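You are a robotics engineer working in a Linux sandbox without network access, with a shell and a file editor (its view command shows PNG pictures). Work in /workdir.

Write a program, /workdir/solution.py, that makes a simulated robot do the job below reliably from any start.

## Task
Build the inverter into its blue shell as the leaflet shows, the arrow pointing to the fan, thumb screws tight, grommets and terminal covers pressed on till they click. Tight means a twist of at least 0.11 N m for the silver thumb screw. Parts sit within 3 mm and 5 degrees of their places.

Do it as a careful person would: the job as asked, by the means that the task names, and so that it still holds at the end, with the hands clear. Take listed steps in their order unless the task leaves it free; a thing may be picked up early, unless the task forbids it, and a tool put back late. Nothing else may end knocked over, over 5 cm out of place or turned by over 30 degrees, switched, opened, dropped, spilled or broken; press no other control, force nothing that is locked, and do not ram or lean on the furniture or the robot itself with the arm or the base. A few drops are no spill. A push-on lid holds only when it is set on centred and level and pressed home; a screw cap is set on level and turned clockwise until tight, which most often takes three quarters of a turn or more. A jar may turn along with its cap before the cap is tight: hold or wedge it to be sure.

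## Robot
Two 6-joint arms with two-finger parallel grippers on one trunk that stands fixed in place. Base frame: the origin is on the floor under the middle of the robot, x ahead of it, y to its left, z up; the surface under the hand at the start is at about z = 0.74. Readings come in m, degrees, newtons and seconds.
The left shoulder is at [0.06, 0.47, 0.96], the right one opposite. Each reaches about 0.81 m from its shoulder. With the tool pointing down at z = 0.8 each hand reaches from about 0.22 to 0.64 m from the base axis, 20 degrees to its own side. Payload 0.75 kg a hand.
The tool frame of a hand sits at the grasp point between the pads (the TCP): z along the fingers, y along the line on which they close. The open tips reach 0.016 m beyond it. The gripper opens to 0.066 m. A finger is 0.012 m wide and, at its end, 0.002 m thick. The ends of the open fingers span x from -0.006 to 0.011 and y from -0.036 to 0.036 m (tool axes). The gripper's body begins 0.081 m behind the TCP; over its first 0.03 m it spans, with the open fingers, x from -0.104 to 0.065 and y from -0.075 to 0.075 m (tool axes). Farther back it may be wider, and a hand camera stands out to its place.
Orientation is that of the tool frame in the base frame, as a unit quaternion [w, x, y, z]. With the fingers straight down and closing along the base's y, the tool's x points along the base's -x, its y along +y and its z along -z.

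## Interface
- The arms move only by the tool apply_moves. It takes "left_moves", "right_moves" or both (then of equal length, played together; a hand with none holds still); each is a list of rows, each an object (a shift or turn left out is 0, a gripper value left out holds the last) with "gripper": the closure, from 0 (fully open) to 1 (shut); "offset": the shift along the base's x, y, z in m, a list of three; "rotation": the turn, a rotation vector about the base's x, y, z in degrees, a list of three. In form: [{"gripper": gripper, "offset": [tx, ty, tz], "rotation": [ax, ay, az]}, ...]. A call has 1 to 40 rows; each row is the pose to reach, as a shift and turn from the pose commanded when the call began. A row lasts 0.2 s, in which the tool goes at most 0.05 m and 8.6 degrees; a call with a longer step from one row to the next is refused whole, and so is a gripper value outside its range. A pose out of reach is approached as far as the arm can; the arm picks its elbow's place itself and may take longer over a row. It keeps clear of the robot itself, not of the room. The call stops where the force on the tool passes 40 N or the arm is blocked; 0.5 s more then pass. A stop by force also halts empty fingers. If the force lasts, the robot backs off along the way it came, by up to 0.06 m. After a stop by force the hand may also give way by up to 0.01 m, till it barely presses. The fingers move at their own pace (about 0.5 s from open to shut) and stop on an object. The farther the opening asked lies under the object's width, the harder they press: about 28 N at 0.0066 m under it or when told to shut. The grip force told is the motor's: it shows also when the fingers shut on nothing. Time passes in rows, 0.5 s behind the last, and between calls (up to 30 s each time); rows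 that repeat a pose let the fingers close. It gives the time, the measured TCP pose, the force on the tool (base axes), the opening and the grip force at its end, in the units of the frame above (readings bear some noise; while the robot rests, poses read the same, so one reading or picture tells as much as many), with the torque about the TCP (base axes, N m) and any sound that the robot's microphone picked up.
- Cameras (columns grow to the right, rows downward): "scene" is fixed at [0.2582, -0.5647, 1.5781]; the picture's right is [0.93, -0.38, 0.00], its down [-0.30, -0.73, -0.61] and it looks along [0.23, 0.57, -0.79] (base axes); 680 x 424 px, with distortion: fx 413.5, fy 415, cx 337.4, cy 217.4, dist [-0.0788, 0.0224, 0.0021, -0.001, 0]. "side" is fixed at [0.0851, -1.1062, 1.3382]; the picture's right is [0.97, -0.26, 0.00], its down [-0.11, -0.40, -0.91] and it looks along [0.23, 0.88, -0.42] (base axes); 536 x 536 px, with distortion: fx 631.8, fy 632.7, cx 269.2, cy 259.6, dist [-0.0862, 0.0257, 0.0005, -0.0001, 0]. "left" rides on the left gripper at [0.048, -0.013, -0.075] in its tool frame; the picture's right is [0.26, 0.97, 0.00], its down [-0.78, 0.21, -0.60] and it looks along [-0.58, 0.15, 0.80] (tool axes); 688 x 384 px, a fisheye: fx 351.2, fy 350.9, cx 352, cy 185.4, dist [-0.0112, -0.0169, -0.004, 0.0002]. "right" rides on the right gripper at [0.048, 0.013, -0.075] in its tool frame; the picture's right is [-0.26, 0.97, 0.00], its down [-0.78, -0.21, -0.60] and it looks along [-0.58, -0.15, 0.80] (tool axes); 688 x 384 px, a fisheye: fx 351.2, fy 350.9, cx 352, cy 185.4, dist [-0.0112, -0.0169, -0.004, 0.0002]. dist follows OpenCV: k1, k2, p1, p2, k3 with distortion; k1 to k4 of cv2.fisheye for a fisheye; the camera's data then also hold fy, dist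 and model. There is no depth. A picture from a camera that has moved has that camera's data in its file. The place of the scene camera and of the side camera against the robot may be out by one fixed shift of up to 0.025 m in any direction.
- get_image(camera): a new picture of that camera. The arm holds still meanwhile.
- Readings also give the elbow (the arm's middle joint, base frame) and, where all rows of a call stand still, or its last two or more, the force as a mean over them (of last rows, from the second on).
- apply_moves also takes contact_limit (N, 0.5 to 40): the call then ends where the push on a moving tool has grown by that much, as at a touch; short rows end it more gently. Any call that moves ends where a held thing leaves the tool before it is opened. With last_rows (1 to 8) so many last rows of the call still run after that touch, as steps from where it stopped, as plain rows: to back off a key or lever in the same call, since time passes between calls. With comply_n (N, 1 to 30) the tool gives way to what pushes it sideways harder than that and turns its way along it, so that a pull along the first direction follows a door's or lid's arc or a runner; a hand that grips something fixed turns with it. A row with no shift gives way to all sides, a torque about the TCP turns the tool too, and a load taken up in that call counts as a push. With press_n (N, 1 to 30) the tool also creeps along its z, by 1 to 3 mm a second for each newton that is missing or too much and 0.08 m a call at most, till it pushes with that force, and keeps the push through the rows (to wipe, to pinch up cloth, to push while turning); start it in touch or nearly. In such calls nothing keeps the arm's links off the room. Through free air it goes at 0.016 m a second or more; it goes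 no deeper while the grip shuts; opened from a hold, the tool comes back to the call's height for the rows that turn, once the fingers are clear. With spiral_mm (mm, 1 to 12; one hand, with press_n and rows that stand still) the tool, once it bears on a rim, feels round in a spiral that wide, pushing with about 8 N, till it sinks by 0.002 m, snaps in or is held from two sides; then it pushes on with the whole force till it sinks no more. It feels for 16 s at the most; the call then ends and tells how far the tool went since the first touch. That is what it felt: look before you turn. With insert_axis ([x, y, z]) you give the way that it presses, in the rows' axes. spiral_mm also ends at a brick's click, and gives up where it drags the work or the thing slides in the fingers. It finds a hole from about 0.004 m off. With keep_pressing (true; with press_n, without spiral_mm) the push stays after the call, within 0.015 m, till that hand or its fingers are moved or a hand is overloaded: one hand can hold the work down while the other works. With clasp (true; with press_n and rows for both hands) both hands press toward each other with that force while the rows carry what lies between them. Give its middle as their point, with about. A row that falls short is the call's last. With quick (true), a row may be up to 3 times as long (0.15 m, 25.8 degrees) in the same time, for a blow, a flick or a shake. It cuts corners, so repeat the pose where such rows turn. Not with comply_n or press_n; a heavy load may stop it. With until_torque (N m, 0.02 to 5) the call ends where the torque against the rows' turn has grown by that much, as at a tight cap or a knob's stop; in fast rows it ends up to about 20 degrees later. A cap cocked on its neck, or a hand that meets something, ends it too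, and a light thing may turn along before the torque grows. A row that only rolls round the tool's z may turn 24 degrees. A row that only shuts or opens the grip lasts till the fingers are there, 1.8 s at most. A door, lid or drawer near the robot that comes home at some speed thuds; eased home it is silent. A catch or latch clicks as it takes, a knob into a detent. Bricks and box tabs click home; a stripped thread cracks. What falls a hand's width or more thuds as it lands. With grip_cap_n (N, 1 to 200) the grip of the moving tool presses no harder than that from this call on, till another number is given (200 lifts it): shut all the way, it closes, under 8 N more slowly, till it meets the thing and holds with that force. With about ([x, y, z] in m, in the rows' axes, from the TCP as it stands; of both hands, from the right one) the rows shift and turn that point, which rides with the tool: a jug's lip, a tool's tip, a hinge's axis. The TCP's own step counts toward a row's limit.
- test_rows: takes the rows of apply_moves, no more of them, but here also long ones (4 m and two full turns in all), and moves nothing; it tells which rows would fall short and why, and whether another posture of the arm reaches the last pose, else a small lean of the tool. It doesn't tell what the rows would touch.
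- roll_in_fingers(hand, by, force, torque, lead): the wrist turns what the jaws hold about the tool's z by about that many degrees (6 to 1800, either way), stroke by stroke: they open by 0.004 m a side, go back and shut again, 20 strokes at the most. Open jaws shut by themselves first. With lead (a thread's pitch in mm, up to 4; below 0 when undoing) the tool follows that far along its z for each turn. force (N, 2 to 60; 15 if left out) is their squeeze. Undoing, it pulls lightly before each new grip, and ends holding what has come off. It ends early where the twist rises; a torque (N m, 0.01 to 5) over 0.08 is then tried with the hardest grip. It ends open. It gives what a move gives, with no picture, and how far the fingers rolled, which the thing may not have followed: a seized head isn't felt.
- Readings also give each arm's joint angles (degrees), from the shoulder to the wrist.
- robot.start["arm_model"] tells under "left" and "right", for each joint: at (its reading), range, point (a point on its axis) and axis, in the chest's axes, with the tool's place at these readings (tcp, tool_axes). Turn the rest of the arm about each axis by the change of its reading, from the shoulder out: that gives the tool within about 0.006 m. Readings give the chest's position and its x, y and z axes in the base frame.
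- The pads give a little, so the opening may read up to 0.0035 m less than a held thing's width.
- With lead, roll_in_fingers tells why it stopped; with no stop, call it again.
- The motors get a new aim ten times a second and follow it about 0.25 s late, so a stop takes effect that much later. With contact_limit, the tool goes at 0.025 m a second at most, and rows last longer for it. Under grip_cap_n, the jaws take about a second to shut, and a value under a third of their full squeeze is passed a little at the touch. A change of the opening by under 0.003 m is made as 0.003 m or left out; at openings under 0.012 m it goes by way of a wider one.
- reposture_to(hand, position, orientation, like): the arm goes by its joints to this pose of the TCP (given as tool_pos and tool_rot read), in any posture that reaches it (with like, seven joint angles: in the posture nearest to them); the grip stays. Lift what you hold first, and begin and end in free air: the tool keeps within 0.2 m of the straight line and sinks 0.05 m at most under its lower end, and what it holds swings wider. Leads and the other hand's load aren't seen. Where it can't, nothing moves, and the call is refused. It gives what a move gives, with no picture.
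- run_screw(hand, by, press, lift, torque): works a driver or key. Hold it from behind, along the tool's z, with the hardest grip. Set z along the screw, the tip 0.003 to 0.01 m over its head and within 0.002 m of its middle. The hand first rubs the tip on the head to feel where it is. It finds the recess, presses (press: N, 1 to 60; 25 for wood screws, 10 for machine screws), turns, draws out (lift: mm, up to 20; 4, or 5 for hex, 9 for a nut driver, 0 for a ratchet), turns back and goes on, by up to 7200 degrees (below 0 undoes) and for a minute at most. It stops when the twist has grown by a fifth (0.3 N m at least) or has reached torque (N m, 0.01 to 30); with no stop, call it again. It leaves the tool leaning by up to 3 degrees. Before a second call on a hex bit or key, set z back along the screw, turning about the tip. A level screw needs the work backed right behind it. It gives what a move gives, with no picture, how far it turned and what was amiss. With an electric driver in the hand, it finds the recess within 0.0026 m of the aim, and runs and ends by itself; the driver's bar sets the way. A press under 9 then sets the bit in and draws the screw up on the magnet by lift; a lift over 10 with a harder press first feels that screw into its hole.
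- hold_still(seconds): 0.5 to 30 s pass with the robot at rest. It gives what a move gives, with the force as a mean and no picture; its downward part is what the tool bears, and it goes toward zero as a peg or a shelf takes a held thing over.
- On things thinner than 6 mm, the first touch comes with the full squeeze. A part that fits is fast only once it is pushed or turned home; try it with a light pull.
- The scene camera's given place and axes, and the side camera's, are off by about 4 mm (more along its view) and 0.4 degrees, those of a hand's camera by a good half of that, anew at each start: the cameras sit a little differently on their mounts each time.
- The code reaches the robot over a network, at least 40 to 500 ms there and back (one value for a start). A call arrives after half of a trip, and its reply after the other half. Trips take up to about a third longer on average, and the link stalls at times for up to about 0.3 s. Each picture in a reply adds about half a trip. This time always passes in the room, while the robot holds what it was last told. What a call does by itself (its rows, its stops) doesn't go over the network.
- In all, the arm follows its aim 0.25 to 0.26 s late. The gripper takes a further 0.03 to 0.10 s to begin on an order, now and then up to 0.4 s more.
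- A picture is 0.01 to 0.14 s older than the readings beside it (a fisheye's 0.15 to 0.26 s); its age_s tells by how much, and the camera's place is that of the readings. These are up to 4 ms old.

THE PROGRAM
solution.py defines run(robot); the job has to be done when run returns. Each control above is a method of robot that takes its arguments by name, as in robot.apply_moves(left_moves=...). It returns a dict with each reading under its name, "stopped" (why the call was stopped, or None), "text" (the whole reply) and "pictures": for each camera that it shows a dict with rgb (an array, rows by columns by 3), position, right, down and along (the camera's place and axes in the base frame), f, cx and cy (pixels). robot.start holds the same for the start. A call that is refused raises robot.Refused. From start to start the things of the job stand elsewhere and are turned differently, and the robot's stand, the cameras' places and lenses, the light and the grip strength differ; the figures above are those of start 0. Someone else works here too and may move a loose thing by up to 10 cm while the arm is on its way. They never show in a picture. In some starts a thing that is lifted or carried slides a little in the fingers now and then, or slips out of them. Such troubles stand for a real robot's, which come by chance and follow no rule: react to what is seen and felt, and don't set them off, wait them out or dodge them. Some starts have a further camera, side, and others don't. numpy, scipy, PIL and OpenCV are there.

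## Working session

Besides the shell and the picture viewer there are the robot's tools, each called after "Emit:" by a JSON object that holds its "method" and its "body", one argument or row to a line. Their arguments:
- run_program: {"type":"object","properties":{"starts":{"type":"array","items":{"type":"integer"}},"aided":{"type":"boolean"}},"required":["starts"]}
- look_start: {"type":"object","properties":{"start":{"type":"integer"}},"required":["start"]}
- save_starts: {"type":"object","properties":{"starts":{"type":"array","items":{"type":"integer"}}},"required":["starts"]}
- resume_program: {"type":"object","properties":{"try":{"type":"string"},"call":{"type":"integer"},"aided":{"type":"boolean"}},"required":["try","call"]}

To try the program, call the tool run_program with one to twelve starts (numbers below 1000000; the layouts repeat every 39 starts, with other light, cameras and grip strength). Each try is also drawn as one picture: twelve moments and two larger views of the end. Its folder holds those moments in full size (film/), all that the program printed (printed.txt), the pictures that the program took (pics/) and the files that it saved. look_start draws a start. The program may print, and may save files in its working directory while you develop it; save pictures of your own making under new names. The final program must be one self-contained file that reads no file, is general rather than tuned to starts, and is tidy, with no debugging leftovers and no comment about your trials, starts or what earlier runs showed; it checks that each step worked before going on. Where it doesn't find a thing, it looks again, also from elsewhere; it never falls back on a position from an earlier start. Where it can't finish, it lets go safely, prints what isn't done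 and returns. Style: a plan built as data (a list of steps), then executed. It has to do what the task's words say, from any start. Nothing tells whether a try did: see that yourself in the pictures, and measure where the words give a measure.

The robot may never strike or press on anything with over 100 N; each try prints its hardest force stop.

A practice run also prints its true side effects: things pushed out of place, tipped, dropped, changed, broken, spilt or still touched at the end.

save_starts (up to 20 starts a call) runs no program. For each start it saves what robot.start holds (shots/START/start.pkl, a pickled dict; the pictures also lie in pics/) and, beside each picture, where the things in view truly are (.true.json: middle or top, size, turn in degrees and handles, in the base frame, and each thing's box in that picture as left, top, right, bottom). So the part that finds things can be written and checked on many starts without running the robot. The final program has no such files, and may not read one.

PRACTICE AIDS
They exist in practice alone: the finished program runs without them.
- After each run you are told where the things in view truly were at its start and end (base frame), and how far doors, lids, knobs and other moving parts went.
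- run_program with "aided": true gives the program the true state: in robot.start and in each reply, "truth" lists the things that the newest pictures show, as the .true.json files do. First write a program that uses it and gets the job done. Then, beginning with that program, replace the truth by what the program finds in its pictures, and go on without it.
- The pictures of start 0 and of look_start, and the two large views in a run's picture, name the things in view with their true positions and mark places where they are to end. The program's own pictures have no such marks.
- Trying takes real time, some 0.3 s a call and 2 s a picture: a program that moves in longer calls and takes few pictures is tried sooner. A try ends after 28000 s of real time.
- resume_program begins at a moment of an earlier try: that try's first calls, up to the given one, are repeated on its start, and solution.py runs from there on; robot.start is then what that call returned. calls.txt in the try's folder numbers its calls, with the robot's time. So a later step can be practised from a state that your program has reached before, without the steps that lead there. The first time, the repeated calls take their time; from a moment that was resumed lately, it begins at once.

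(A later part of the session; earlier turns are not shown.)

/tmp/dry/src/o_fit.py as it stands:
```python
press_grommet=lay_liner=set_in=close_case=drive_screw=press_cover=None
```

```bash
cd /workdir && cat src/l_ways.py
```

```text
# ---------------------------------------------------------------- choosing grasps, and sites at which to change them

@dataclass(frozen=True)
class Entry:
    """The `heights` at which a part may catch on its way in, and how true its `lead` must be there (`slack`, in mm and degrees).

    It goes in freely to the height `depth`. `rubs` are the forces and reaches with which it may be worked free; after each, it may stop
    higher by `give`. A narrow `hole` is looked for on its own. For a `level` push, the other hand has to hold the case.
    """
    heights: tuple
    hover: float
    lead: np.ndarray
    slack: tuple
    rubs: tuple = ((2, 1.5), (3.5, 2), (5, 2.5), (6.5, 3))
    hole: Face = None
    depth: float = -0.001
    give: float = 0.0004
    level: bool = False


Site = namedtuple("Site", "T fee host entry rest seat", defaults=[None])  # T: a part's pose there; fee: the cost of a stop there on the way
Leg = namedtuple("Leg", "thing arm grasp pick site place opener", defaults=[None])  # pick, place: the part's poses, spun to suit the grasp
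FLAT_ENTRY = Entry((0.0,), 0.03, np.eye(4), (3, 3, 1.2, 1.5, 1.5, 8), rubs=())
RACK_ENTRY = Entry((0.013,), 0.025, np.eye(4), (0.6, 0.6, 1.2, 1.5, 1.5, 1.5))
TOPPLING = {SCREW: resting(55, 11.3, 24), PAD: resting(45, 8.5, 24)}  # for a hand that cannot lay them quite flat


class Floor(Chart):
    """How much free bench there is round each spot."""

    def __init__(self, scenery):
        super().__init__((0.52, 0, TABLE), (0.42, 0.7), 2 * MM)
        free = np.pad(np.ones(np.subtract(self.points.shape[:2], 2), np.uint8), 1)
        for corners in by_height(scenery):
            self.fill(free, corners, 0)
        self.room = cv2.distanceTransform(free, cv2.DIST_L2, 5) * self.step

    def clearance(self, shape, poses):
        """How far a shape keeps from all else in each of many poses."""
        found = []
        for some in np.array_split(poses, 1 + len(poses) // 1000):
            cells = self.cells(shape.footprint @ some[:, :2, :3].transpose(0, 2, 1) + some[:, None, :2, 3]) + 0.5
            found.append(self.room.ravel()[np.ravel_multi_index(cells.astype(int).T, self.room.shape, "clip")].min(axis=0))
        return np.concatenate(found)


def level_poses(xs, ys, yaws):
    poses = np.tile([flat(0, 0, yaw) for yaw in yaws], (len(xs), len(ys), 1, 1, 1))
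    poses[..., 0, 3], poses[..., 1, 3] = xs[:, None, None], ys[:, None]
    return poses.reshape(-1, 4, 4)


def under(points, poses, margin):
    """Whether the case in each of many poses comes within a margin of each of some points."""
    x, y = np.moveaxis(np.abs((points[:, :2] - poses[:, None, :2, 3]) @ poses[:, :2, :2]) - margin, -1, 0)
    return (x < 0.118) & (y < 0.046) | (x < 0.095) & (y < 0.072 - margin / 3)


def in_the_way(cell, points, poses):
    """Whether the case in each of many poses would keep the hands from each of some points. Far off, they come in at a slant."""
    ways = np.array([(arm.chain.shoulder - points) * (1, 1, 0) for arm in cell.arms])
    way = ways[np.linalg.norm(ways, axis=2).argmin(axis=0), np.arange(len(points))]
    slant = np.clip(np.linalg.norm(way, axis=1, keepdims=True) - 0.55, 0, 0.08) * unit(way)
    return under(points, poses, 0.033) | under(points + slant, poses, 0.033)


def reach_costs(cell, grasps, poses):
    """What it costs to work at each pose of a part, for each arm and each grasp."""
    if len(poses) > 1 and len(poses) * len(grasps) > 30000:
        return np.vstack([reach_costs(cell, grasps, some) for some in np.array_split(poses, 2)])
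    tools = poses[..., None, :, :] @ np.array([g.T for g in grasps])
    tools[..., 2, 3] += 0.025
    leaning = (np.arccos(np.clip(-tools[..., 2, 2], -1, 1)) / 1.0) ** 2 + np.array([g.cost for g in grasps]) / 2
    return np.stack([effort(arm, tools, np.array([g.weight for g in grasps])) + leaning for arm in cell.arms], axis=-2)


def slant(grasp):
    """By how many degrees a grasp leans about its closing line; above zero, the camera comes over the part's top."""
    return round(np.degrees(np.arctan2(grasp.T[2, 0], -grasp.T[2, 2])))


def crowding(grasp, at, scenery, out=0.025 * Z, hover=0 * Z):
    """The cost of what stands near the open hand on a part at a pose, and on its ways from there; infinite if it touches.

    The part leaves by `out`, and is brought by way of `hover`.
    """
    T, (jaws, body) = at @ grasp.T, hand(grasp.opening)
    least = 0.006
    for away in (0 * Z, out / 3, out, -0.008 * T[:3, 2], -0.02 * T[:3, 2], -0.04 * T[:3, 2]):
        least = room([jaws], pose(away) @ T, scenery, least)
        if least < 0.0005:
            return np.inf
    behind = min(room([body], pose(away) @ T, scenery, 0.012) for away in (0 * Z, -0.04 * T[:3, 2], hover))
    return np.inf if behind < 0 else ((0.006 - least) / 0.005) ** 2 + ((0.012 - behind) / 0.012) ** 2


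def steadying(cell, arm, T, gap):
    """The cost and the grasp by which the other hand best holds the case by its fins while an arm's tool pushes from T.

    The hands' aims run ahead of them as they press, and the robot lets those not meet either.
    """
    at, best = cell.one(LOWER).pose, (np.inf, None)
    scenery = cell.scenery() + [(shape, T) for shape, _ in hand(gap)] + [(HAND_BODY, pose(0.035 * at[:3, 0]) @ T)]
    costs = reach_costs(cell, FIN_GRASPS, at)[cell.arms.index(arm.partner)]
    for k in np.argsort(costs):
        if costs[k] < min(best[0], NEVER) and (cost := costs[k] + crowding(FIN_GRASPS[k], at, scenery)) < best[0]:
            best = cost, FIN_GRASPS[k]
    return best


def thrusting(cell, poses):
    """What it costs each arm to push along the level z of each of many poses. It does that most gently by turning its waist."""
    ways = [unit(np.cross(Z, poses[..., :3, 3] - arm.chain.shoulder)) for arm in cell.arms]
    return np.stack([(np.maximum(0, 0.8 - abs((way * poses[..., :3, 2]).sum(axis=-1))) / 0.25) ** 2 for way in ways], axis=-1)


def roomy(kind, seat):
    """Where the open hand must have room on a part that is built in. The liner is let go with the fingers nearly shut."""
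    return shift(z=0.03) @ seat if kind is LINER else seat


def strewn(cell):
    """The small parts that lie about."""
    return [t for t in cell.things if t.kind.small and t.seat is None and not t.lost]


def resting_sites(cell, things, at_once=False):
    """Where a part may be put down on the bench for a while. The outlet end leans on its sockets.

    Small parts can be cleared away for a shell, unless it has to be put down `at_once`; then a small part may also be tipped over.
    """
    kind, sites = things[0].kind, []
    moving = cell.riders(things[0]) if len(things) == 1 else []
    clearable = strewn(cell) if kind in (LOWER, UPPER) and not at_once else []
    floor, points = Floor(cell.scenery(moving + clearable) + cell.bounds), np.reshape([t.middle for t in clearable], (-1, 3))
    tipped = (kind.small or kind is PAD) and (at_once or kind is not SCREW and any(t.rest and t.rest.T[2, 2] < 0.8 for t in things))
    for rest in kind.fallen if kind in (FAN, OUTLET) else kind.rests[:1] + [TOPPLING.get(kind, kind.rests[-1])] * tipped:
        yaws = [0] if rest.turns == 1 else range(0, 360 if rest.lying else 360 // kind.sides, 30)
        apart = 0.035 if rest.lying else 0.025
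        poses = level_poses(np.arange(0.225, 0.66, apart), np.arange(-0.4, 0.41, apart), yaws) @ rest.T
        fees = 2 + rest.lying * (1 + 6 * (at_once and kind is not SCREW)) + 3 * (kind is OUTLET) + 8 * (rest is TOPPLING.get(kind)) + 4 * under(points, poses, 0.025).sum(axis=1)
        sites += [Site(T, fee + max(0, 1 - free / 0.05), cell.bench, FLAT_ENTRY, rest)
                  for T, fee, free in zip(poses, fees, floor.clearance(kind.shape, poses)) if free > 0.012]
    return sites


class Relay:
    """The ways by which the hands may get one of some like parts from where it lies to other sites, in one leg or more.

    `cost` has a row for each pose at each site, the parts' own sites first, and a column for each arm and grasp.
    """

    def __init__(self, cell, things, sites, slants=(-90, 90), grasps=None):
        self.cell, self.things, self.kind = cell, things, things[0].kind
        sunk = [min(0, headroom([(t.shape, np.eye(4))], t.pose)) for t in things]
        self.sites = [Site(shift(z=-z) @ t.pose, np.inf, None, None, t.rest) for t, z in zip(things, sunk)] + sites
        self.grasps, self.vetted = grasps or self.kind.grasps, set()
        like = {lying: self.kind.alike(np.eye(4), lying) for lying in (False, True)}
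        poses = [site.T @ like[bool(site.rest and site.rest.lying)] for site in self.sites]
        counts = [len(p) for p in poses]
        self.poses, self.first = np.vstack(poses), np.cumsum([0] + counts[:-1])
        self.site = np.repeat(np.arange(len(counts)), counts)
        self.fees = np.array([site.fee for site in self.sites])
        cost = reach_costs(cell, self.grasps, self.poses)
        for k, grasp in enumerate(self.grasps):
            corners = apply(grasp.T, np.vstack([shape.hull for shape, _ in hand(grasp.opening)]))
            cost[(self.poses[:, 2, :3] @ corners.T).min(axis=1) + self.poses[:, 2, 3] < TABLE - 0.0006, :, k] = np.inf
            if not slants[0] <= slant(grasp) <= slants[1]:
                cost[np.repeat([site.rest is None for site in self.sites], counts), :, k] = np.inf
        self.cost, self.openers = cost, {}
        if self.kind in (FAN, OUTLET):
            self.allow_retilt()

    def allow_retilt(self):
        """An end may be taken with another tilt, the `opener`, than that with which it is put in."""
        for k in range(len(self.grasps)):
            self.vet(0, k)
        taking = self.cost[0].copy()
        for side, (k, grasp) in itertools.product((0, 1), enumerate(self.grasps)):
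            costs = taking[side] + [3 + abs(slant(g) - slant(grasp)) / 50 if g.T[1, 1] * grasp.T[1, 1] > 0 else np.inf for g in self.grasps]
            if costs.min() < taking[side, k]:
                self.cost[0, side, k], self.openers[0, side, k] = costs.min(), self.grasps[costs.argmin()]

    def vet(self, row, k):
        """Count in what stands in the way of a grasp at a row's pose. Tells whether that had not been done yet."""
        if (row, k) in self.vetted:
            return False
        self.vetted.add((row, k))
        index, at = self.site[row], self.poses[row]
        site, thing = self.sites[index], self.things[min(index, len(self.things) - 1)]
        scenery = self.cell.scenery(self.cell.riders(thing) if site.host is None or len(self.things) == 1 else ())
        at, out = (roomy(self.kind, at), at[:3, 2]) if site.rest is None else (shift(z=0.002) @ at, Z)
        hover = site.entry.heights[0] + site.entry.hover if site.entry else 0
        tool = self.poses[row] @ self.grasps[k].T
        stops = np.array([pose(-0.003 * out) @ tool, tool @ shift(z=-0.04), pose(max(hover, self.kind.rise) * out) @ tool])
        self.cost[row, :, k] += [np.inf if np.isnan(arm.joints_for_all(stops)).any() else 0 for arm in self.cell.arms]
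        crowded = crowding(self.grasps[k], at, scenery, self.kind.rise * out, hover * out)
        if np.isinf(crowded) and site.host is None and self.kind is PAD and site.rest:
            crowded = 6 + crowding(self.grasps[k], shift(z=site.rest.rise * MM) @ at, scenery, self.kind.rise * out)
        self.cost[row, :, k] += crowded
        for side in np.flatnonzero(np.isfinite(self.cost[row, :, k])) if site.entry and site.entry.level else ():
            held = steadying(self.cell, self.cell.arms[side], tool, self.grasps[k].opening)[0]
            self.cost[row, side, k] += held / 2 + thrusting(self.cell, at)[side]
        return True

    def spread(self):
        """The least costs of getting a part to each row and into each grasp, and whence it comes in each case."""
        cost = self.cost.reshape(len(self.poses), -1)
        at = np.where(np.arange(len(self.sites)) < len(self.things), 0.0, np.inf)
        for _ in range(4):
            taking = at[self.site, None] + cost
            source, held = taking.argmin(axis=0), taking.min(axis=0)
            leaving = held + cost
            column, arrived = leaving.argmin(axis=1), leaving.min(axis=1)
            at = np.minimum(at, np.minimum.reduceat(arrived, self.first) + self.fees)
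        return arrived, column, held, source

    def holds(self, vetted):
        """What it costs to have a part in each arm's hand in each grasp."""
        for row, k in np.argwhere(np.isfinite(self.cost[self.site < len(self.things)]).any(axis=1)) if vetted else ():
            self.vet(row, k)
        return self.spread()[2].reshape(2, -1)

    def way(self, prices):
        """The cost and the legs of the best way to a site, given a price for ending at each."""
        prices = np.r_[np.full(len(self.things), np.inf), prices][self.site]
        for _ in range(1500):
            arrived, column, _, source = self.spread()
            row = (arrived + prices).argmin()
            total, legs = (arrived + prices)[row], []
            while np.isfinite(total) and (not legs or self.site[legs[0][0]] >= len(self.things)):
                if legs:
                    rows = np.flatnonzero(self.site == self.site[legs[0][0]])
                    row = rows[arrived[rows].argmin()]
                legs.insert(0, (source[column[row]], row, *divmod(column[row], len(self.grasps))))
            if not any([self.vet(row, k) for start, end, _, k in legs for row in (start, end)]):
                return total, [Leg(self.things[self.site[legs[0][0]]], self.cell.arms[arm], self.grasps[k], self.poses[start],
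                                   self.sites[self.site[end]], self.poses[end], self.openers.get((start, arm, k)))
                               for start, end, arm, k in legs]
        return np.inf, []

    def outlets(self, arm):
        """The legs by which an arm may put down the part that it holds: the easiest one for each sort of site."""
        side, away = self.cell.arms.index(arm), np.linalg.norm((self.poses - self.poses[0])[:, :2, 3], axis=1)
        prices = self.fees[self.site] + away / 0.15 + in_the_way(self.cell, self.poses[:, :3, 3], self.cell.one(LOWER).pose[None])[0]
        while np.isfinite(total := self.cost[:, side, 0] + prices).any():
            row = total.argmin()
            site = self.sites[self.site[row]]
            if not self.vet(row, 0):
                yield Leg(self.things[0], arm, self.grasps[0], self.poses[0], site, self.poses[row])
                prices[np.array([other.rest is site.rest for other in self.sites])[self.site]] = np.inf
```

```bash
cd /workdir && cat src/o_fit.py src/p_plan.py src/q_run.py
```

```text
# ---------------------------------------------------------------- building parts in

LINER_LEAN = shift(y=-0.034) @ turn(X, 6) @ shift(y=0.034)  # leaves room for a finger between the liner and the wall
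GRIP_PUSH, POKE_PUSH = 25, 60  # N, as asked for; a part slips in the fingers beyond the first
LID_HOLE = Face(2.6, 0, hole=True)
HEAD = shift(z=0.01) @ turn(X, 180)
STROKE, LAST_STROKE = 280, 100  # degrees
FIRM, TIGHT = 0.05, 0.125  # N m: the rise of the twist that ends a stroke, and what a screw must bear
PITCH = 0.5 * MM


def set_in(berth):
    berth.insert()
    berth.let_go()


def slide_in(berth):
    """There is little room for the fingers to open beside the board."""
    berth.insert()
    berth.let_go(berth.leg.grasp.width + 8)


def check_fit(berth):
    """A part that does not sit right counts as loose again."""
    berth.confirm()
    if not berth.home:
        berth.thing.seat = None
        raise Trouble("the %s does not sit right" % berth.thing.name)


def review(cell, thing):
    """Check once more on a part that lies loose in its seat."""
    thing.loosen(thing.leeway([3, 3, 0], [0, 0, 4]))
    thing.berth.arm = cell.look_at(thing.middle, 0.17, thing).arm
    check_fit(thing.berth)


def lay_liner(berth):
    berth.lean = LINER_LEAN
    berth.approach()
    berth.enter(berth.entry.heights[0])
    berth.arm.glide(berth.goal(0), pace=0.003, free=False)
    berth.rub(1, 2)
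    berth.let_go(5)


def check_liner(berth):
    berth.cell.look_at(berth.thing.middle, 0.2, berth.thing)
    berth.confirm()
    berth.thing.watched = False


def lid_offsets(cell):
    """How far the upper shell's holes lie off their posts at two opposite corners, in the case's axes."""
    case, offsets = cell.one(LOWER), []
    for a in (1, -1):
        for b in (a, -a, a):
            post = shift(a * 0.101, b * 0.0375, 0.0609)
            with suppress(Blind):
                view = cell.look_at((case.pose @ post)[:3, 3], 0.14, cell.one(UPPER))
                fit = fit_shape(view, LID_HOLE, case.pose @ post, doubt([2, 2, 0.01], 0.01), (10, 6, 4, 2, 2))
                if fit.cover > 0.7:
                    expected = apply(inv(fit.T), (case.pose @ post)[:3, 3]) * (1, 1, 0)
                    bore = find_bore(view, fit.T, (case.pose @ post)[:3, 3])
                    offsets.append(-expected - 0.7 * (bore - expected) * (norm(bore - expected) < 1.5 * MM))
                    break
        else:
            raise Trouble("the upper shell's holes are not to be seen")
    return np.array(offsets)


def true_lid(berth):
    """Shift the upper shell until its holes are over the posts. From here on, both shells are measured as one."""
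    cell, lid, case = berth.cell, berth.thing, berth.cell.one(LOWER)
    check_fit(berth)
    for allowed in (1.2, 1.4, 1.7, 2.1):
        offsets = lid_offsets(cell)
        off, worst = np.r_[offsets.mean(axis=0), 0, 0, (offsets[0] - offsets[1])[1] / 0.202], np.linalg.norm(offsets, axis=1).max()
        lid.put(case, untwist(off) @ berth.place, doubt([0.3, 0.3, 0.2], [0.3, 0.1, 0.15]))
        if worst < allowed * MM:
            break
        if worst > 3.3 * MM or allowed == 2.1:
            lid.seat = None
            raise Trouble("the upper shell's holes are off the posts")
        arm, grasp = berth.arm, berth.leg.grasp
        close_in(cell, berth.leg._replace(pick=lid.pose))
        try:
            lid.T = untwist(off) @ berth.place
            arm.settle(case.pose @ shift(z=0.001) @ berth.place, grasped(berth.leg), (0.3, 0.3, 1.0, 1.5, 0.4, 0.2), tries=12)
            arm.relax()
        finally:
            arm.grip(grasp.opening)
            arm.draw_back(0.035)
            lid.put(case, berth.place, lid.play())
    lid.put(case, lid.T, doubt(0, 0))
    case.shape = joined([case, lid])
    for thing in cell.riders(cell.one(BOARD)) + [lid]:
        thing.watched = False


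# ---- push fits

@contextmanager
def steadied(berth, T, gap):
    """Have the other hand hold the case if a push from the tool pose T would slide it. Yields how to brace it."""
    cell, helper, case = berth.cell, berth.arm.partner, berth.cell.one(LOWER)
    if not berth.entry.level:
        yield lambda force: None
        return
    if (grasp := steadying(cell, berth.arm, T, gap)[1]) is None:
        raise NoWay("the %s hand cannot hold the case" % helper.side)
    close_in(cell, Leg(case, helper, grasp, case.pose, None, None))
    try:
        hold = helper.lead(helper.q, 0)
        yield lambda force: helper.play([hold + helper.yielding(0.8 * force * berth.axis - min(force, 10) * Z, PINCH)] * 2)
    finally:
        helper.relax()
        helper.grip(grasp.opening)
        helper.draw_back(0.04)


def press(berth, home, point, most, brace, highest=np.inf):
    """Push a point of the tool towards where it is in the pose `home`, harder and harder, until the part clicks.

    Tells whether it got below the height `highest`; if a light push does not do that, no harder one is tried.
    A part that gets far beyond its place has missed it.
    """
    arm, axis, lowest = berth.arm, berth.axis, -0.011

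    def height():
        return axis @ (apply(arm.tool.pose, point) - apply(home, point))

    def push(force, rows):
        aim = arm.lead(arm.reach(pose(height() * axis) @ home), 0) + arm.yielding(-force * axis, point)
        arm.play(aim + arm.tremor(pose(point), 0.5 * MM, rows))

    with suppress(Stopped):
        for force in (8, *range(15, most + 1, 5)):
            brace(force)
            push(force, 4)
            astray = height() < lowest or force > 8 and height() > highest
            if arm.clicked or arm.partner.clicked or astray or norm(arm.force) > 35:
                break
        for share in (0.5, 0):
            push(share * force, 0)
            brace(share * force)
    berth.clicked = arm.clicked or arm.partner.clicked
    return berth.clicked or lowest < height() < highest


def push_on(berth):
    """Line a part up, and push it on as far as the grip can."""
    berth.approach()
    if not berth.entry.level:
        berth.touch_down()
    berth.arm.clicked = berth.arm.partner.clicked = False
    with steadied(berth, berth.goal(0), berth.opening) as brace:
        for _ in range(2):
            berth.work_in()
            if press(berth, berth.goal(0), berth.lead[:3, 3], GRIP_PUSH, brace, berth.entry.depth + 0.0025):
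                berth.release()
                break
            berth.back_out()
        else:
            raise Trouble("the %s does not go in" % berth.thing.name)
    berth.arm.draw_back(0.035)


def poke(berth):
    """Press on a part's end with the shut fingertips."""
    cell, thing = berth.cell, berth.thing
    places, ways = thing.kind.alike(berth.place), thing.kind.pokes
    costs = reach_costs(cell, ways, berth.host.pose @ places)
    costs[:, 1 - cell.arms.index(berth.arm)] += np.inf if berth.entry.level else 1
    vetted = set()
    while (best := np.unravel_index(costs.argmin(), costs.shape)) not in vetted:
        vetted.add(best)
        at, way = berth.host.pose @ places[best[0]], ways[best[2]]
        costs[best] += crowding(way, at, cell.scenery([thing]), 0.02 * berth.axis)
        if berth.entry.level and np.isfinite(costs[best]):
            costs[best] += steadying(cell, berth.arm, at @ way.T, 0)[0] / 2
    k, side, way = best
    arm, home = cell.arms[side], places[k] @ ways[way].T
    spot = inv(ways[way].T) @ shift(z=thing.kind.shape.high[2])

    def goal(short):
        return pose((berth.off[2] + short) * berth.axis) @ berth.host.pose @ home

    berth.arm, arm.busy = arm, True
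    cell.travel(arm, goal(0.012) @ shift(z=-0.02), 0)
    with steadied(berth, goal(0), 0) as brace:
        cell.observe(arm, thing)
        arm.glide(goal(0.006), pace=0.012)
        cell.observe(arm, thing)
        arm.settle(goal(0) @ spot, spot, (1, 1, 1.2, 3, 3, 9), SHORT, tries=5)
        arm.advance(spot, SHORT + MM)
        press(berth, berth.host.pose @ home, spot[:3, 3], POKE_PUSH, brace)
        arm.glide(pose(0.015 * berth.axis) @ arm.tool.pose, pace=0.006, free=False)
    thing.loosen(doubt([0, 0, 4], 0))
    arm.spoilt += [] if berth.clicked else [goal(0)]
    arm.unload()
    arm.draw_back(0.03)
    arm.grip(30)


def press_home(berth):
    """A part is home once it has clicked, or if three of the hardest pushes have left it in its place."""
    for _ in range(3):
        if not berth.clicked:
            berth.confirm()
            poke(berth)
    if berth.clicked:
        berth.thing.put(berth.host, berth.place, doubt(0.3, [1, 1, 0]))
        berth.cell.observe(berth.arm)
    else:
        berth.confirm()
        if not berth.home:
            raise Trouble("the %s has not clicked" % berth.thing.name)


# ---- screws

def wind(arm, angle):
    """Turn what the fingers hold clockwise, pressing down lightly. Tells whether it grew firm on the way."""
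    start = arm.lead(arm.q, 0) + arm.yielding(-2 * Z, PINCH)
    arm.play([start])
    with suppress(Stopped):
        arm.play([start + arm.clockwise * angle] * 3, until_torque=FIRM)
    arm.relax()
    return not arm.aim_known


def bears_twist(arm):
    """Have the wrist try what the fingers hold with the full twist. Tells whether it stood that.

    That leaves the fingers wide open, perhaps with one behind a fin, so the hand rises before they close.
    """
    arm.read(arm.robot.roll_in_fingers(hand=arm.side, by=120, force=30, torque=TIGHT, lead=PITCH / MM))
    stood = "rose to the torque" in arm.reply["text"]
    arm.lose_aim()
    arm.draw_back(0.025)
    return stood


def take_head(berth, angle):
    """Wind the open hand back for a stroke, centre it on the screw and shut it. Returns how far it may turn."""
    arm = berth.arm
    arm.regain_aim()
    arm.play([np.r_[arm.aim[:5], -arm.chain.sense * angle / 2]] * 2)
    berth.cell.observe(arm)
    if gap_between(arm.tool.pose, twirl(berth, arm.tool.pose))[0] > 0.008:
        arm.glide(twirl(berth, arm.tool.pose) @ shift(z=-0.002), pace=0.006)
    arm.settle(twirl(berth, arm.tool.pose) @ HEAD, HEAD, (0.7, 0.8, 0.8, 1.2, 1.2, 10), tries=6)
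    arm.grip(0)
    if not holds(arm, TWIRL):
        raise Trouble("the fingers did not shut on the thumb screw")
    return angle / 2 - arm.chain.sense * arm.q[5]


def twirl(berth, like):
    """The tool's pose on the head of a screw in its post, turned about the vertical like another pose."""
    return pose(berth.thing.pose[:3, 3]) @ turn(Z, heading(like[:3, 0])) @ TWIRL.T


def stand_screw(berth):
    """Put a screw into its post, down to the thread."""
    berth.approach()
    berth.touch_down()
    berth.work_in()
    berth.let_go()


def tighten(berth):
    """Turn a screw, stroke by stroke, until it feels firm and then bears the full twist."""
    cell, screw, firm = berth.cell, berth.thing, False
    poses = spins(pose(screw.pose[:3, 3]), 6) @ TWIRL.T @ shift(z=-0.035)
    costs = np.array([np.minimum(effort(arm, poses), NEVER) + np.isnan(arm.joints_for_all(poses)[:, 0]) for arm in cell.arms])
    side, k = np.unravel_index(costs.argmin(), costs.shape)
    arm = berth.arm = cell.arms[side]
    over = arm.reach(poses[k])
    cell.travel(arm, arm.pose_at(np.r_[over[:5], -arm.chain.sense * STROKE / 2]), TWIRL.opening)
    for short in (0.014, 0.002):
        view = cell.observe(arm, screw)
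        if screw not in view.fits and berth.find_hole(view) is not None:
            screw.lose()
            raise Trouble("the thumb screw is not in its hole")
        arm.glide(twirl(berth, arm.tool.pose) @ shift(z=-short), pace=0.006)
    try:
        for _ in range(18):
            angle = take_head(berth, LAST_STROKE if firm else STROKE)
            if firm and bears_twist(arm):
                return
            firm = not firm and wind(arm, angle)
            arm.grip(TWIRL.opening)
            screw.T = screw.T @ shift(z=-np.clip(berth.off[2], 0, PITCH * angle / 360))
            screw.loosen(doubt([0.25, 0.25, 0.15], 0))
    finally:
        arm.grip(TWIRL.opening)
        arm.draw_back(0.035)
    raise Trouble("the thumb screw does not get tight")


# ---------------------------------------------------------------- the job

@dataclass(eq=False)
class Step:
    """Fill each of the `seats` (poses in the lower shell's frame) with a part of a kind.

    `put` gets the held part into its seat; `secure` makes it fast and checks it.
    `host` is the part that it fits to; `slants` limits the grasp's tilt; it `hides` a part that may have strayed meanwhile;
    `finish` is a grasp that has to be within reach in the seat afterwards. Just before the step, the case may be `light` enough
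    to be lifted; `unsteady` is the cost of moving it then, for what lies loose on it.
    """
    text: str
    kind: Kind
    seats: list
    entry: Entry
    put: callable
    secure: callable
    host: Kind = LOWER
    slants: tuple = (-90, 90)
    hides: Kind = None
    finish: Grasp = None
    light: bool = False
    unsteady: float = 0

    @cached_property
    def fitting(self):
        """For each seat: the part's poses in it and the grasps that have room there, with the cost of their crowding."""
        ways = {id(seat): [(at, k, crowding(grasp, roomy(self.kind, at), built_before(self.kind), self.kind.rise * at[:3, 2]))
                           for at in self.kind.alike(seat)[:self.kind.sides:1 + self.kind.small] for k, grasp in enumerate(self.kind.grasps)
                           if self.slants[0] <= slant(grasp) <= self.slants[1] and (at @ grasp.T)[2, 2] < -0.35] for seat in self.seats}
        return {key: [way for way in found if np.isfinite(way[2])] for key, found in ways.items()}


BOARD_SEAT = shift(z=0.0068)
FAN_SEAT, OUTLET_SEAT = shift(-0.1124, 0, 0.003) @ turn(Z, -90), shift(0.1124, 0, 0.003) @ turn(Z, 90)
END_ENTRY = Entry((0.0266,), 0.04, np.eye(4), (0.35, 0.7, 1.2, 1.5, 0.6, 0.8))
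SCREW_ENTRY = Entry((0.0087,), 0.02, shift(z=-0.0175), (0.3, 0.3, 1.2, 1.5, 1.5, 9), ((1, 0.8), (1.5, 1.1), (2, 1.5)),
                    hole=Face(2.6, -7.6, hole=True), depth=0.004, give=0)
COVER_ENTRY = Entry((0.0155,), 0.025, shift(z=-0.0095), (0.4, 0.4, 1.2, 1.5, 1.5, 9), depth=0.008, level=True)
PLAN = [
    Step("press the grommets into the flanges", GROMMET, [shift(a * 0.07, b * 0.061, 0.0128) for a, b in CORNERS],
         Entry((0.0084,), 0.03, shift(z=-0.0127), (0.5, 0.5, 1.2, 2, 2, 9), depth=0.005), push_on, press_home,
         slants=(-30, 30), light=True),
    Step("lay the liner in the lower shell", LINER, [shift(z=0.003)],
         Entry((0.008,), 0.06, np.eye(4), (0.6, 0.8, 1.2, 1.5, 1, 0.8)), lay_liner, check_liner, light=True),
    Step("set the circuit board on the liner", BOARD, [BOARD_SEAT],
         Entry((0.023, 0.003), 0.045, np.eye(4), (0.5, 0.7, 1.2, 1, 0.6, 0.5)), set_in, check_fit, light=True),
    Step("lay the thermal pad on the heat sink", PAD, [BOARD_SEAT @ shift(-0.022, 0.0298, 0.049)],
         Entry((0.0,), 0.03, np.eye(4), (0.7, 0.6, 1.2, 2, 1.5, 1.2)), set_in, check_fit, host=BOARD),
    Step("slide the fan end in at the arrow's head", FAN, [FAN_SEAT], END_ENTRY, slide_in, check_fit, unsteady=20),
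    Step("slide the outlet end in", OUTLET, [OUTLET_SEAT], END_ENTRY, slide_in, check_fit, unsteady=20),
    Step("put the upper shell on", UPPER, [UPPER_SEAT],
         Entry((0.029, 0), 0.03, np.eye(4), (0.45, 0.35, 1.2, 1, 0.5, 0.25)), set_in, true_lid, hides=PAD, unsteady=20),
    Step("screw the thumb screws tight", SCREW, [UPPER_SEAT @ shift(a * 0.101, b * 0.0375, 0.0385) for a, b in CORNERS],
         SCREW_ENTRY, stand_screw, tighten, slants=(0, 55), finish=TWIRL, unsteady=15),
] + [
    Step("press the %s on" % kind.name, kind, [FAN_SEAT @ shift(x, -0.0185, 0.042) @ turn(X, 90)], COVER_ENTRY, push_on, press_home,
         host=FAN) for kind, x in ((RED_COVER, 0.0271), (BLACK_COVER, -0.0271))
]


def put_back(cell, arm):
    """Put down the part that a hand holds at the easiest site, or else where it was taken from."""
    leg, thing = arm.leg, arm.load
    relay = Relay(cell, [thing], resting_sites(cell, [thing], at_once=True), grasps=[leg.grasp._replace(T=inv(thing.T))])
    origin = Site(leg.pick, 0, cell.bench, RACK_ENTRY, thing.rest or thing.kind.rests[0])
    for way in itertools.chain(relay.outlets(arm), [leg._replace(site=origin, place=leg.pick)]):
        with suppress(Trouble):
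            put_down(cell, anchored(way))
        if arm.load is None:
            return
    arm.drop()


def clear_away(cell):
    """Get both hands empty and out of the way, as far as that can be done."""
    for arm in cell.arms:
        with suppress(Trouble, cell.robot.Refused):
            if arm.load:
                put_back(cell, arm)
        with suppress(Trouble, cell.robot.Refused):
            arm.busy = arm.load is not None
            cell.park(arm)


def find_lost(cell, step, sought):
    """Look for all that is lost; for what the step can do without, only once."""
    for thing in cell.things:
        needed = thing.kind in (step.kind, LOWER)
        if thing.lost and thing.kind not in HOLDERS and (needed or thing not in sought) and not seek(cell, thing):
            sought.append(thing)
            if needed:
                raise Trouble("the %s is nowhere to be seen" % thing.name)


def carry_out(cell, stances, steps):
    """Do the first of the steps. After a trouble the hands are cleared and the rest of the step is planned anew."""
    step, case, berth, troubles, sought = steps[0], cell.one(LOWER), None, 0, []
    while berth or free_seats(cell, step):
        if step.hides and loose(cell, step.hides):
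            carry_out(cell, stances, [other for other in PLAN if other.kind is step.hides] + steps)
        try:
            if troubles and not case.lost:
                with suppress(Trouble):
                    locate_case(cell)
            find_lost(cell, step, sought)
            if not (berth and berth.seated()):
                if not (step.hides and cell.one(step.kind).parent is case):
                    stand_case(cell, stances, steps)
                    for thing in cell.all(step.hides):
                        review(cell, thing)
                berth = Berth(cell, fetch(cell, step))
                step.put(berth)
            step.secure(berth)
            berth = None
        except (Trouble, cell.robot.Refused) as trouble:
            troubles += 1
            if troubles > 8 + 2 * len(step.seats):
                raise
            print("Trying again to %s: %s." % (step.text, trouble))
            if isinstance(trouble, NoWay):
                stances.barred.append((step, case.pose))
            elif cell.attempt:
                cell.attempt[0].spoilt.append(cell.attempt[1])
            clear_away(cell)
            cell.attempt = None
    for arm in cell.arms:
        arm.spoilt.clear()


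def run(robot):
    cell, steps = Cell(robot), list(PLAN)
    try:
        calibrate(cell)
        survey(cell)
        stances = Stances(cell)
        while steps:
            carry_out(cell, stances, steps)
            print("Done:", steps.pop(0).text)
    except (Trouble, robot.Refused) as trouble:
        print("Giving up: %s." % trouble)
    clear_away(cell)
    for step in steps:
        print("Not done:", step.text)
```

```bash
cd /workdir && cat src/e_parts.py
```

```text
# ---------------------------------------------------------------- the hand (tool frame, mm)

FINGER_TRAVEL = 66.0


def finger(side, gap, drawn=True):
    corners = [(9, 0, 16), (-0.9, 0, 16), (9, 1.8, 16), (-0.9, 1.8, 16),
               (20, 4.9, -40), (-19.7, 4.9, -40), (21.6, 21, -40), (-5, 21, -40)]
    return Solid([(x, side * (gap / 2 + y), z) for x, y, z in corners], "black", crease=179, drawn=drawn)


def knuckle(side, gap):
    y = side * (gap / 2 + np.array([6.0, 25.0]))
    root = [(x, side * (gap / 2 + b), z) for x, b, z in
            [(20, 4.9, -38), (-19.5, 4.7, -38), (21.6, 20.6, -38), (-5, 21, -38),
             (23, 6, -55), (-26, 6, -55), (23, 27, -55), (-8, 27, -55),
             (24, 7, -81), (-26, 8, -81), (24, 33, -81), (-8, 33, -81)]]
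    return [Solid(root, "black", drawn=False),
            lathe((23, 0, -54), [(y[0], 8.5), (y[1], 9.8)], "black", axis=1, sides=12, drawn=False)]


@cache
def fingers(gap):
    """The two fingers at an opening in mm."""
    return Shape([finger(1, gap), finger(-1, gap)] + knuckle(1, gap) + knuckle(-1, gap), 1.0)


HAND_BODY = Shape([box((-35, 35), (-80, 80), (-115, -76), "black"), box((25, 70), (-30, 30), (-105, -65), "black"),
                   box((-110, -30), (-30, 30), (-145, -88), "black"), box((-48, 48), (-45, 45), (-245, -115), "black")], 5.0)
HAND_BULK = np.array([(-0.11, 0, -0.116, 1), (0.05, 0, -0.085, 1), (0, 0.06, -0.095, 1), (0, -0.06, -0.095, 1), (0, 0, -0.22, 1)]).T
DECK = Shape([box((-100, 189), (-700, 700), (768, 830), "black")]
             + [lathe((60, y, 0), [(830, 110), (905, 110), (1000, 70)], "black", sides=8) for y in (470, -470)], 10.0)


# ---------------------------------------------------------------- the parts (own frames, mm)

CORNERS = list(itertools.product((1, -1), repeat=2))


def lower_shell():
    """Origin under the middle; the arrow lies on the flange at -y and points to -x."""
    solids = [box((-118, 118), (-46, 46), (0, 2), "blue"), box((-48.1, 8.3), (-68.1, -51.8), (8.5, 8.6), "yellow")]
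    for a in (1, -1):
        solids += [box((-118, 118), (a * 43, a * 46), (0, 29.6), "blue"), box((-95, 95), (a * 46, a * 72), (0, 8.5), "blue"),
                   box((-85, 85), (a * 36.2, a * 43), (0, 4.9), "blue"), box((a * 85, a * 87.7), (-43, 43), (0, 10.1), "blue")]
    for a, b in CORNERS:
        solids += [lathe((a * 101, b * 37.5, 0), [(2, 4.27), (58.8, 4.27)], "any", sides=12),
                   lathe((a * 101, b * 37.5, 0), [(58.8, 4.27), (59, 4.27)], "brass", sides=12),
                   lathe((a * 101, b * 37.5, 0), [(59, 2.0), (59.1, 2.0)], "any", sides=12),
                   lathe((a * 70, b * 61, 0), [(8.5, 4.0), (8.6, 4.0)], "any", sides=12),
                   box((a * 115.5, a * 118), (b * 39.9, b * 43), (0, 29.6), "blue"),
                   box((a * 107.7, a * 110.3), (b * 39.9, b * 43), (0, 29.6), "blue")]
    return Shape(solids, 2.0)


def upper_shell():
    solids = [box((-118, 118), (-46, 46), (28.9, 30.9), "blue")]
    solids += [box((-118, 118), (a * 43, a * 46), (0, 28.9), "blue") for a in (1, -1)]
    solids += [box((-73, 73), (y - 0.8, y + 0.8), (30.9, 42), "blue") for y in (-20, -12, -4, 4, 12, 20)]
    solids += [lathe((a * 101, b * 37.5, 0), [(30.9, 2.6), (31, 2.6)], "any", sides=12) for a, b in CORNERS]
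    return Shape(solids, 2.0)


def fan_end():
    """Origin in the middle of the plate's lower edge; +y is inward, the red terminal at +x."""
    solids = [box((-42.5, 42.5), (-1, 1), (0, 55), "black"), box((-19.4, 19.4), (1, 14.4), (5, 42.3), "black"),
              lathe((0, 0, 22), [(-2.2, 18), (-1, 18)], "any", axis=1, sides=12, drawn=False)]
    for x, paint in ((27.1, "red"), (-27.1, "black")):
        solids += [lathe((x, 0, 42), [(-1, 7.1), (-22.5, 6.8), (-24, 5.3)], paint, axis=1, sides=16, crease=60),
                   lathe((x, 0, 42), [(1, 4.3), (8.8, 4.3)], "brass", axis=1, sides=8, crease=60)]
    return Shape(solids, 1.5)


def outlet_end():
    """Origin in the middle of the plate's lower edge; +y is inward."""
    return Shape([box((-42.5, 42.5), (-1, 1), (0, 55), "black"), box((-33.1, 20.1), (-5.5, -1), (2.7, 49.1), "black"),
                  box((-30.8, -9.4), (1, 18.6), (5.3, 45.9), "black"), box((-3.7, 17.6), (1, 18.6), (5.3, 45.9), "black"),
                  box((22.6, 30), (-4.4, -1), (28.5, 45.4), "red"), box((22.1, 30.5), (1, 5.9), (28.5, 45.4), "black")], 1.5)


def circuit_board():
    """Origin on the bench under the middle; the heat sink is at -x, +y."""
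    solids = [box((-84, 84), (-41.1, 41.1), (1.5, 3.1), "green"), box((-54.9, 10.9), (18.85, 40.8), (27.3, 47.5), "white"),
              box((-54.9, 10.9), (18.85, 22), (3.1, 27.3), "white", drawn=False),
              box((-44.4, -0.7), (-10.3, 4), (47.1, 47.4), "yellow"), box((-44.1, -1), (-10.3, 4), (3.1, 47.1), "black", drawn=False),
              box((-44.4, -44.1), (-10.3, 4), (7, 47.4), "yellow"), box((-1, -0.7), (-10.3, 4), (7, 47.4), "yellow"),
              box((-35.4, -9.7), (-17.3, 12), (10, 39.4), "any", drawn=False), box((16, 74), (-41, -36), (3.1, 22), "any", drawn=False),
              lathe((74.5, -15.7, 21.9), [(-7.4, 14.2), (-3.4, 18.2), (3.4, 18.2), (7.4, 14.2)], "copper", axis=0, sides=14, crease=90),
              box((55.7, 78.9), (5, 13.8), (3.1, 23.4), "red")]
    for x, y, radius, top in ((4, -31.1, 7, 38.3), (-66.3, -17.5, 5.7, 29.5), (-66.3, -0.2, 5.7, 29.5)):
        solids += [lathe((x, y, 0), [(3.1, radius + 0.6), (top - 0.1, radius + 0.6)], "black", sides=12, drawn=False),
                   lathe((x, y, 0), [(top - 0.1, radius), (top, radius)], "white", sides=12)]
    return Shape(solids, 2.0)


def liner():
    return Shape([box((-83.5, 83.5), (-34, 34), (0, 1), "pale")]
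                 + [box((-83.5, 83.5), (a * 33.2, a * 34), (1, 4), "pale") for a in (1, -1)], 2.0)


def pad():
    return Shape([box((-30, 30), (-10, 10), (-1.5, 1.5), "pink")], 1.5)


def grommet():
    """Origin in the middle of the head, the peg along -z. So it is with the screw and the covers."""
    return Shape([lathe((0, 0, 0), [(-4.3, 7.5), (4.3, 7.5)], "black"), lathe((0, 0, 0), [(-12.7, 3.6), (-4.3, 3.6)], "black", sides=12),
                  lathe((0, 0, 0), [(4.3, 3.05), (4.5, 3.05)], "brass", sides=16)], 1.0)


def screw():
    return Shape([lathe((0, 0, 0), [(-4.5, 7.4), (4.5, 7.4)], "silver"), lathe((0, 0, 0), [(-7.5, 3.5), (-4.5, 3.5)], "silver", sides=12),
                  lathe((0, 0, 0), [(-17.5, 1.5), (-7.5, 1.5)], "silver", sides=12)], 0.7)


def cover(paint):
    return Shape([lathe((0, 0, 0), [(-9.5, 9.4), (9.5, 9.4)], paint)], 1.0)


# ---------------------------------------------------------------- what else is on the bench

def strip():
    """The wooden strip along x, with four small holes and four large ones."""
    return Shape([box((-136, 136), (-13, 13), (0, 14), "wood")]
                 + [lathe((x, 0, 0), [(14, r), (14.1, r)], "any", sides=12) for x, r in STRIP_HOLES], 3.0)


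STRIP_HOLES = [(x, 4.5 if x > 0 else 2.5) for x in range(-119, 120, 34)]


def rack():
    """The rack in which the two ends stand, along x, at y = 37.5 and -37.5."""
    return Shape([box((-48, 48), (-67, 67), (0, 3), "wood")]
                 + [box((a * 40.5, a * 46), (b * 32.5, b * 42.5), (3, 16), "wood") for a, b in CORNERS], 3.0)


def stand():
    """The stand of the liner (at y = -35) and the pad (at y = 50)."""
    return Shape([box((-50, 50), (-70, 70), (0, 3), "wood"), box((-44, 44), (-55, -15), (3, 15), "wood", drawn=False)]
                 + [box((a * 12, a * 20), (44, 56), (3, 16), "wood") for a in (1, -1)], 3.0)


def leaflet():
    """The room that the leaflet takes up. Origin in the middle of its foot; it leans back towards +x."""
    return Shape([Solid([(x, y, z) for x, z in ((-10, 0), (140, 270), (200, 0)) for y in (-232, 232)], "any")], 8.0)


# ---------------------------------------------------------------- how things may rest and be held

Rest = namedtuple("Rest", "T lying turns rise lean")  # turns: yaws worth trying; rise, lean: doubt in mm, degrees
Grasp = namedtuple("Grasp", "T width opening cost weight", defaults=[0])  # T: the tool's pose on the part; width (0: unknown), opening in mm
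PINCH = np.array([4, 0, 16]) * MM  # the middle of the fingertips' ends, in the tool frame
TILTS = (0, 15, -15, 30, -30)


@dataclass(eq=False)
class Kind:
    """A sort of thing. It is put down in its first rest; a match counts from the score `sure`, a fit from the cover `least`.

    It looks the same from `sides` sides about its z, and with `faces` = 2 also upside down.
    `marks` (some places, their half width, their paint) tell one end from the other where the outline does not.
    `face` is all that can be trusted of a shiny thing seen end on, whose sides mirror what is round it.
    `fallen` are further rests, into which it gets only once it has been handled.
    """
    name: str
    shape: Shape
    rests: list
    sure: float
    grasps: list = ()
    count: int = 1
    sides: int = 1
    faces: int = 1
    marks: tuple = None
    pokes: list = ()
    least: float = 0.4
    face: Face = None
    fallen: tuple = ()

    @property
    def small(self):
        return self.shape.radius < 0.02

    @property
    def rise(self):
        """How far it is lifted straight up before it may go another way."""
        return 0.014 if self.small else 0.028

    @cached_property
    def rough_grasps(self):
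        """Grasps across a round thing that lies on its side, in any direction. They are only good for putting it elsewhere."""
        grasps = []
        for angle, aside in itertools.product(range(0, 360, 15), (0, 3, -3)):
            closing, across = turn(Z, angle)[:3, :2].T
            centre = 0 if abs(closing[1]) < 0.75 else -self.shape.middle[2] / MM
            grasps += pinches(centre * Y + aside * across, (closing,), 0, 5, (0, 25, -25, 42, -42, 55, -55),
                              self.shape.radius * 1.7 / MM + abs(centre) + 2, abs(aside) / 6, True)
        return [g._replace(T=turn(X, -90) @ g.T) for g in grasps]

    def alike(self, T, lying=False):
        """The poses in which it looks as it does in T. A round thing that lies is held by its level diameter only."""
        return np.vstack([spins(T @ turn(X, 180 * k), 2 if lying and self.small else self.sides) for k in range(self.faces)])


def resting(tip, height, turns, rise=0.3, lean=0.15):
    return Rest(shift(z=height * MM) @ turn(X, tip), 30 < tip < 150, turns, rise, lean)


def pinches(point, closings, width, depth, tilts=TILTS, spare=12, cost=0.0, shallow=False):
    """Grasps of a spot `width` mm across, at tilts about the closing line, the fingertips `depth` mm past the spot.

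    With `shallow`, no corner of a tilted fingertip goes deeper than that.
    """
    grasps = []
    for y, tilt in itertools.product(closings, tilts):
        past = (depth - 5 * abs(np.sin(np.radians(tilt)))) / np.cos(np.radians(tilt)) if shallow else depth
        T = pose(np.array(point) * MM, np.c_[np.cross(y, -Z), y, -Z]) @ turn(Y, tilt) @ pose(past * MM * Z - PINCH)
        grasps.append(Grasp(T, width, min(width + spare, FINGER_TRAVEL), cost))
    return grasps


def lifting(weight, grasps):
    """Grasps that have to bear a weight (kg) which counts."""
    return [g._replace(weight=weight) for g in grasps]


def pokes(top, tilts):
    """Poses in which the shut fingertips bear on the middle of a round part's end, `top` mm up its z."""
    ways = [turn(X, 180) @ turn(axis, tilt) for tilt in tilts for axis in (X, Y) if (axis is Y or 0 < tilt <= 60)]
    return [Grasp(shift(z=top * MM) @ R @ pose(np.sign(R[2, :3].round(3)) * (5, 1.8, 0) * MM - PINCH), 0, 0, 0) for R in ways]


def plate_pinches(y, width, height):
    return [g for tilt in range(-40, 41, 10) for g in pinches((0, y, height), (Y, -Y), width, 0, (tilt,), 14, (tilt / 40) ** 4)]


def wall_pinches(x, y, cost):
    return pinches((x, y, 29.6), (Y, -Y), 3, 17, cost=cost)


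TWIRL = Grasp(turn(X, 180) @ shift(-0.0013, 0, -0.0108), 14.8, 28, 0)  # a thumb screw from above, on the axis of the wrist
LOWER = Kind("lower shell", lower_shell(), [resting(0, 0, 44)], 0.35,
             lifting(0.27, wall_pinches(0, 44.5, 0) + wall_pinches(0, -44.5, 0) + wall_pinches(-27, -44.5, 0.3) + wall_pinches(36, 44.5, 0.5)),
             marks=([(-20, -60, 8.6)], 14, "yellow"))
UPPER = Kind("upper shell", upper_shell(), [resting(0, 0, 44)], 0.35,
             lifting(0.1, [g for tilt in TILTS for g in pinches((0, 0, 42), (Y,), 41.6, 8, (tilt,), 14, (min(tilt, 0) / 25) ** 2)]), sides=2)
BOARD = Kind("circuit board", circuit_board(), [resting(0, 0, 36)], 0.1,
             lifting(0.2, pinches((-22.5, -3.2, 47.4), (X, -X), 43.7, 17)), least=0.25)
LINER = Kind("liner", liner(), [resting(0, 0, 36, 6, 0.5), resting(0, 16, 36, 6, 0.5)], 0.4,
             [g for x in (0, -30, 30) for tilt in (0, 15, -15)
              for g in pinches((x, 33.6, 4), (Y, -Y), 0.8, 3.5, (tilt,), 11, abs(x) / 60 + abs(tilt) / 10, True)], sides=2)
PAD = Kind("thermal pad", pad(),
           [resting(0, 1.5, 24, 3, 6), resting(0, 17.5, 24, 2, 3), resting(45, 11, 24, 3, 12), resting(80, 13, 24, 3, 12)], 0.25,
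           pinches((0, 0, 1.5), (Y,), 20, 3.4, shallow=True)
           + pinches((0, 0, 0), (X,), 60, 1.2, TILTS + (45, -45), cost=1.0, shallow=True)
           + pinches((0, 0, 0), (X,), 60, 2, (60, -60, 75, -75, 90, -90), cost=2.0), sides=2, faces=2)
FAN = Kind("fan end", fan_end(), [resting(0, 3, 24, 1, 2)], 0.35, plate_pinches(6.1, 16.6, 30), least=0.3)
OUTLET = Kind("outlet end", outlet_end(), [resting(0, 3, 24, 1, 2)], 0.3, plate_pinches(6.55, 24.1, 32), least=0.3,
              fallen=(resting(-16.8, 0.3, 24, 0.5, 2),))
GROMMET = Kind("grommet", grommet(), [resting(0, 12.7, 1, 2.5, 1), resting(80, 7.5, 16, 1.5, 15)], 0.3,
               pinches((0, 0, 0), (X,), 15, 3, TILTS + (45, -45, 60, -60, 80, -80, 110, -110, 135, -135), 10), count=4, sides=24,
               pokes=pokes(4.3, (0, 20, -20, 35, -35)), fallen=(resting(180, 4.3, 1),))
SCREW = Kind("thumb screw", screw(), [resting(90, 7.4, 24, 0.3, 1), resting(0, 21, 1, 0.7, 4), resting(90, 21.4, 24, 0.5, 5)], 0.42,
             pinches((0, 0, 0), (X,), 14.8, 3, (20, 35, -35, 45, -45, 55, -55, 70, -70, 90, -90, 110, -110, 125, -125, 140, -140), 10)
             + pinches((0, 0, 0), (X,), 14.8, 3, (0,), 10, cost=0.8),
             count=4, sides=24, least=0.3, face=Face(7.15, 4.5))
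RED_COVER, BLACK_COVER = (Kind(paint + " cover", cover(paint), [resting(0, 9.5, 1), resting(90, 9.4, 12)], 0.4,
                               pinches((0, 0, 1), (X,), 18.8, 3, (0, 20, -20, 35, -35, 45, -45, 50, -50, 55, -55, 80, -80)), sides=24,
                               pokes=pokes(9.5, (20, -20, 40, -40, 60, -60)), face=Face(9.3, 9.5))
                          for paint in ("red", "black"))
STRIP = Kind("strip", strip(), [resting(0, 0, 72)], 0.3, marks=([(x, 0, 14) for x, _ in STRIP_HOLES[:4]], 5, "wood"))
RACK = Kind("rack", rack(), [resting(0, 0, 36)], 0.1)
STAND = Kind("stand", stand(), [resting(0, 0, 36)], 0.1)
```

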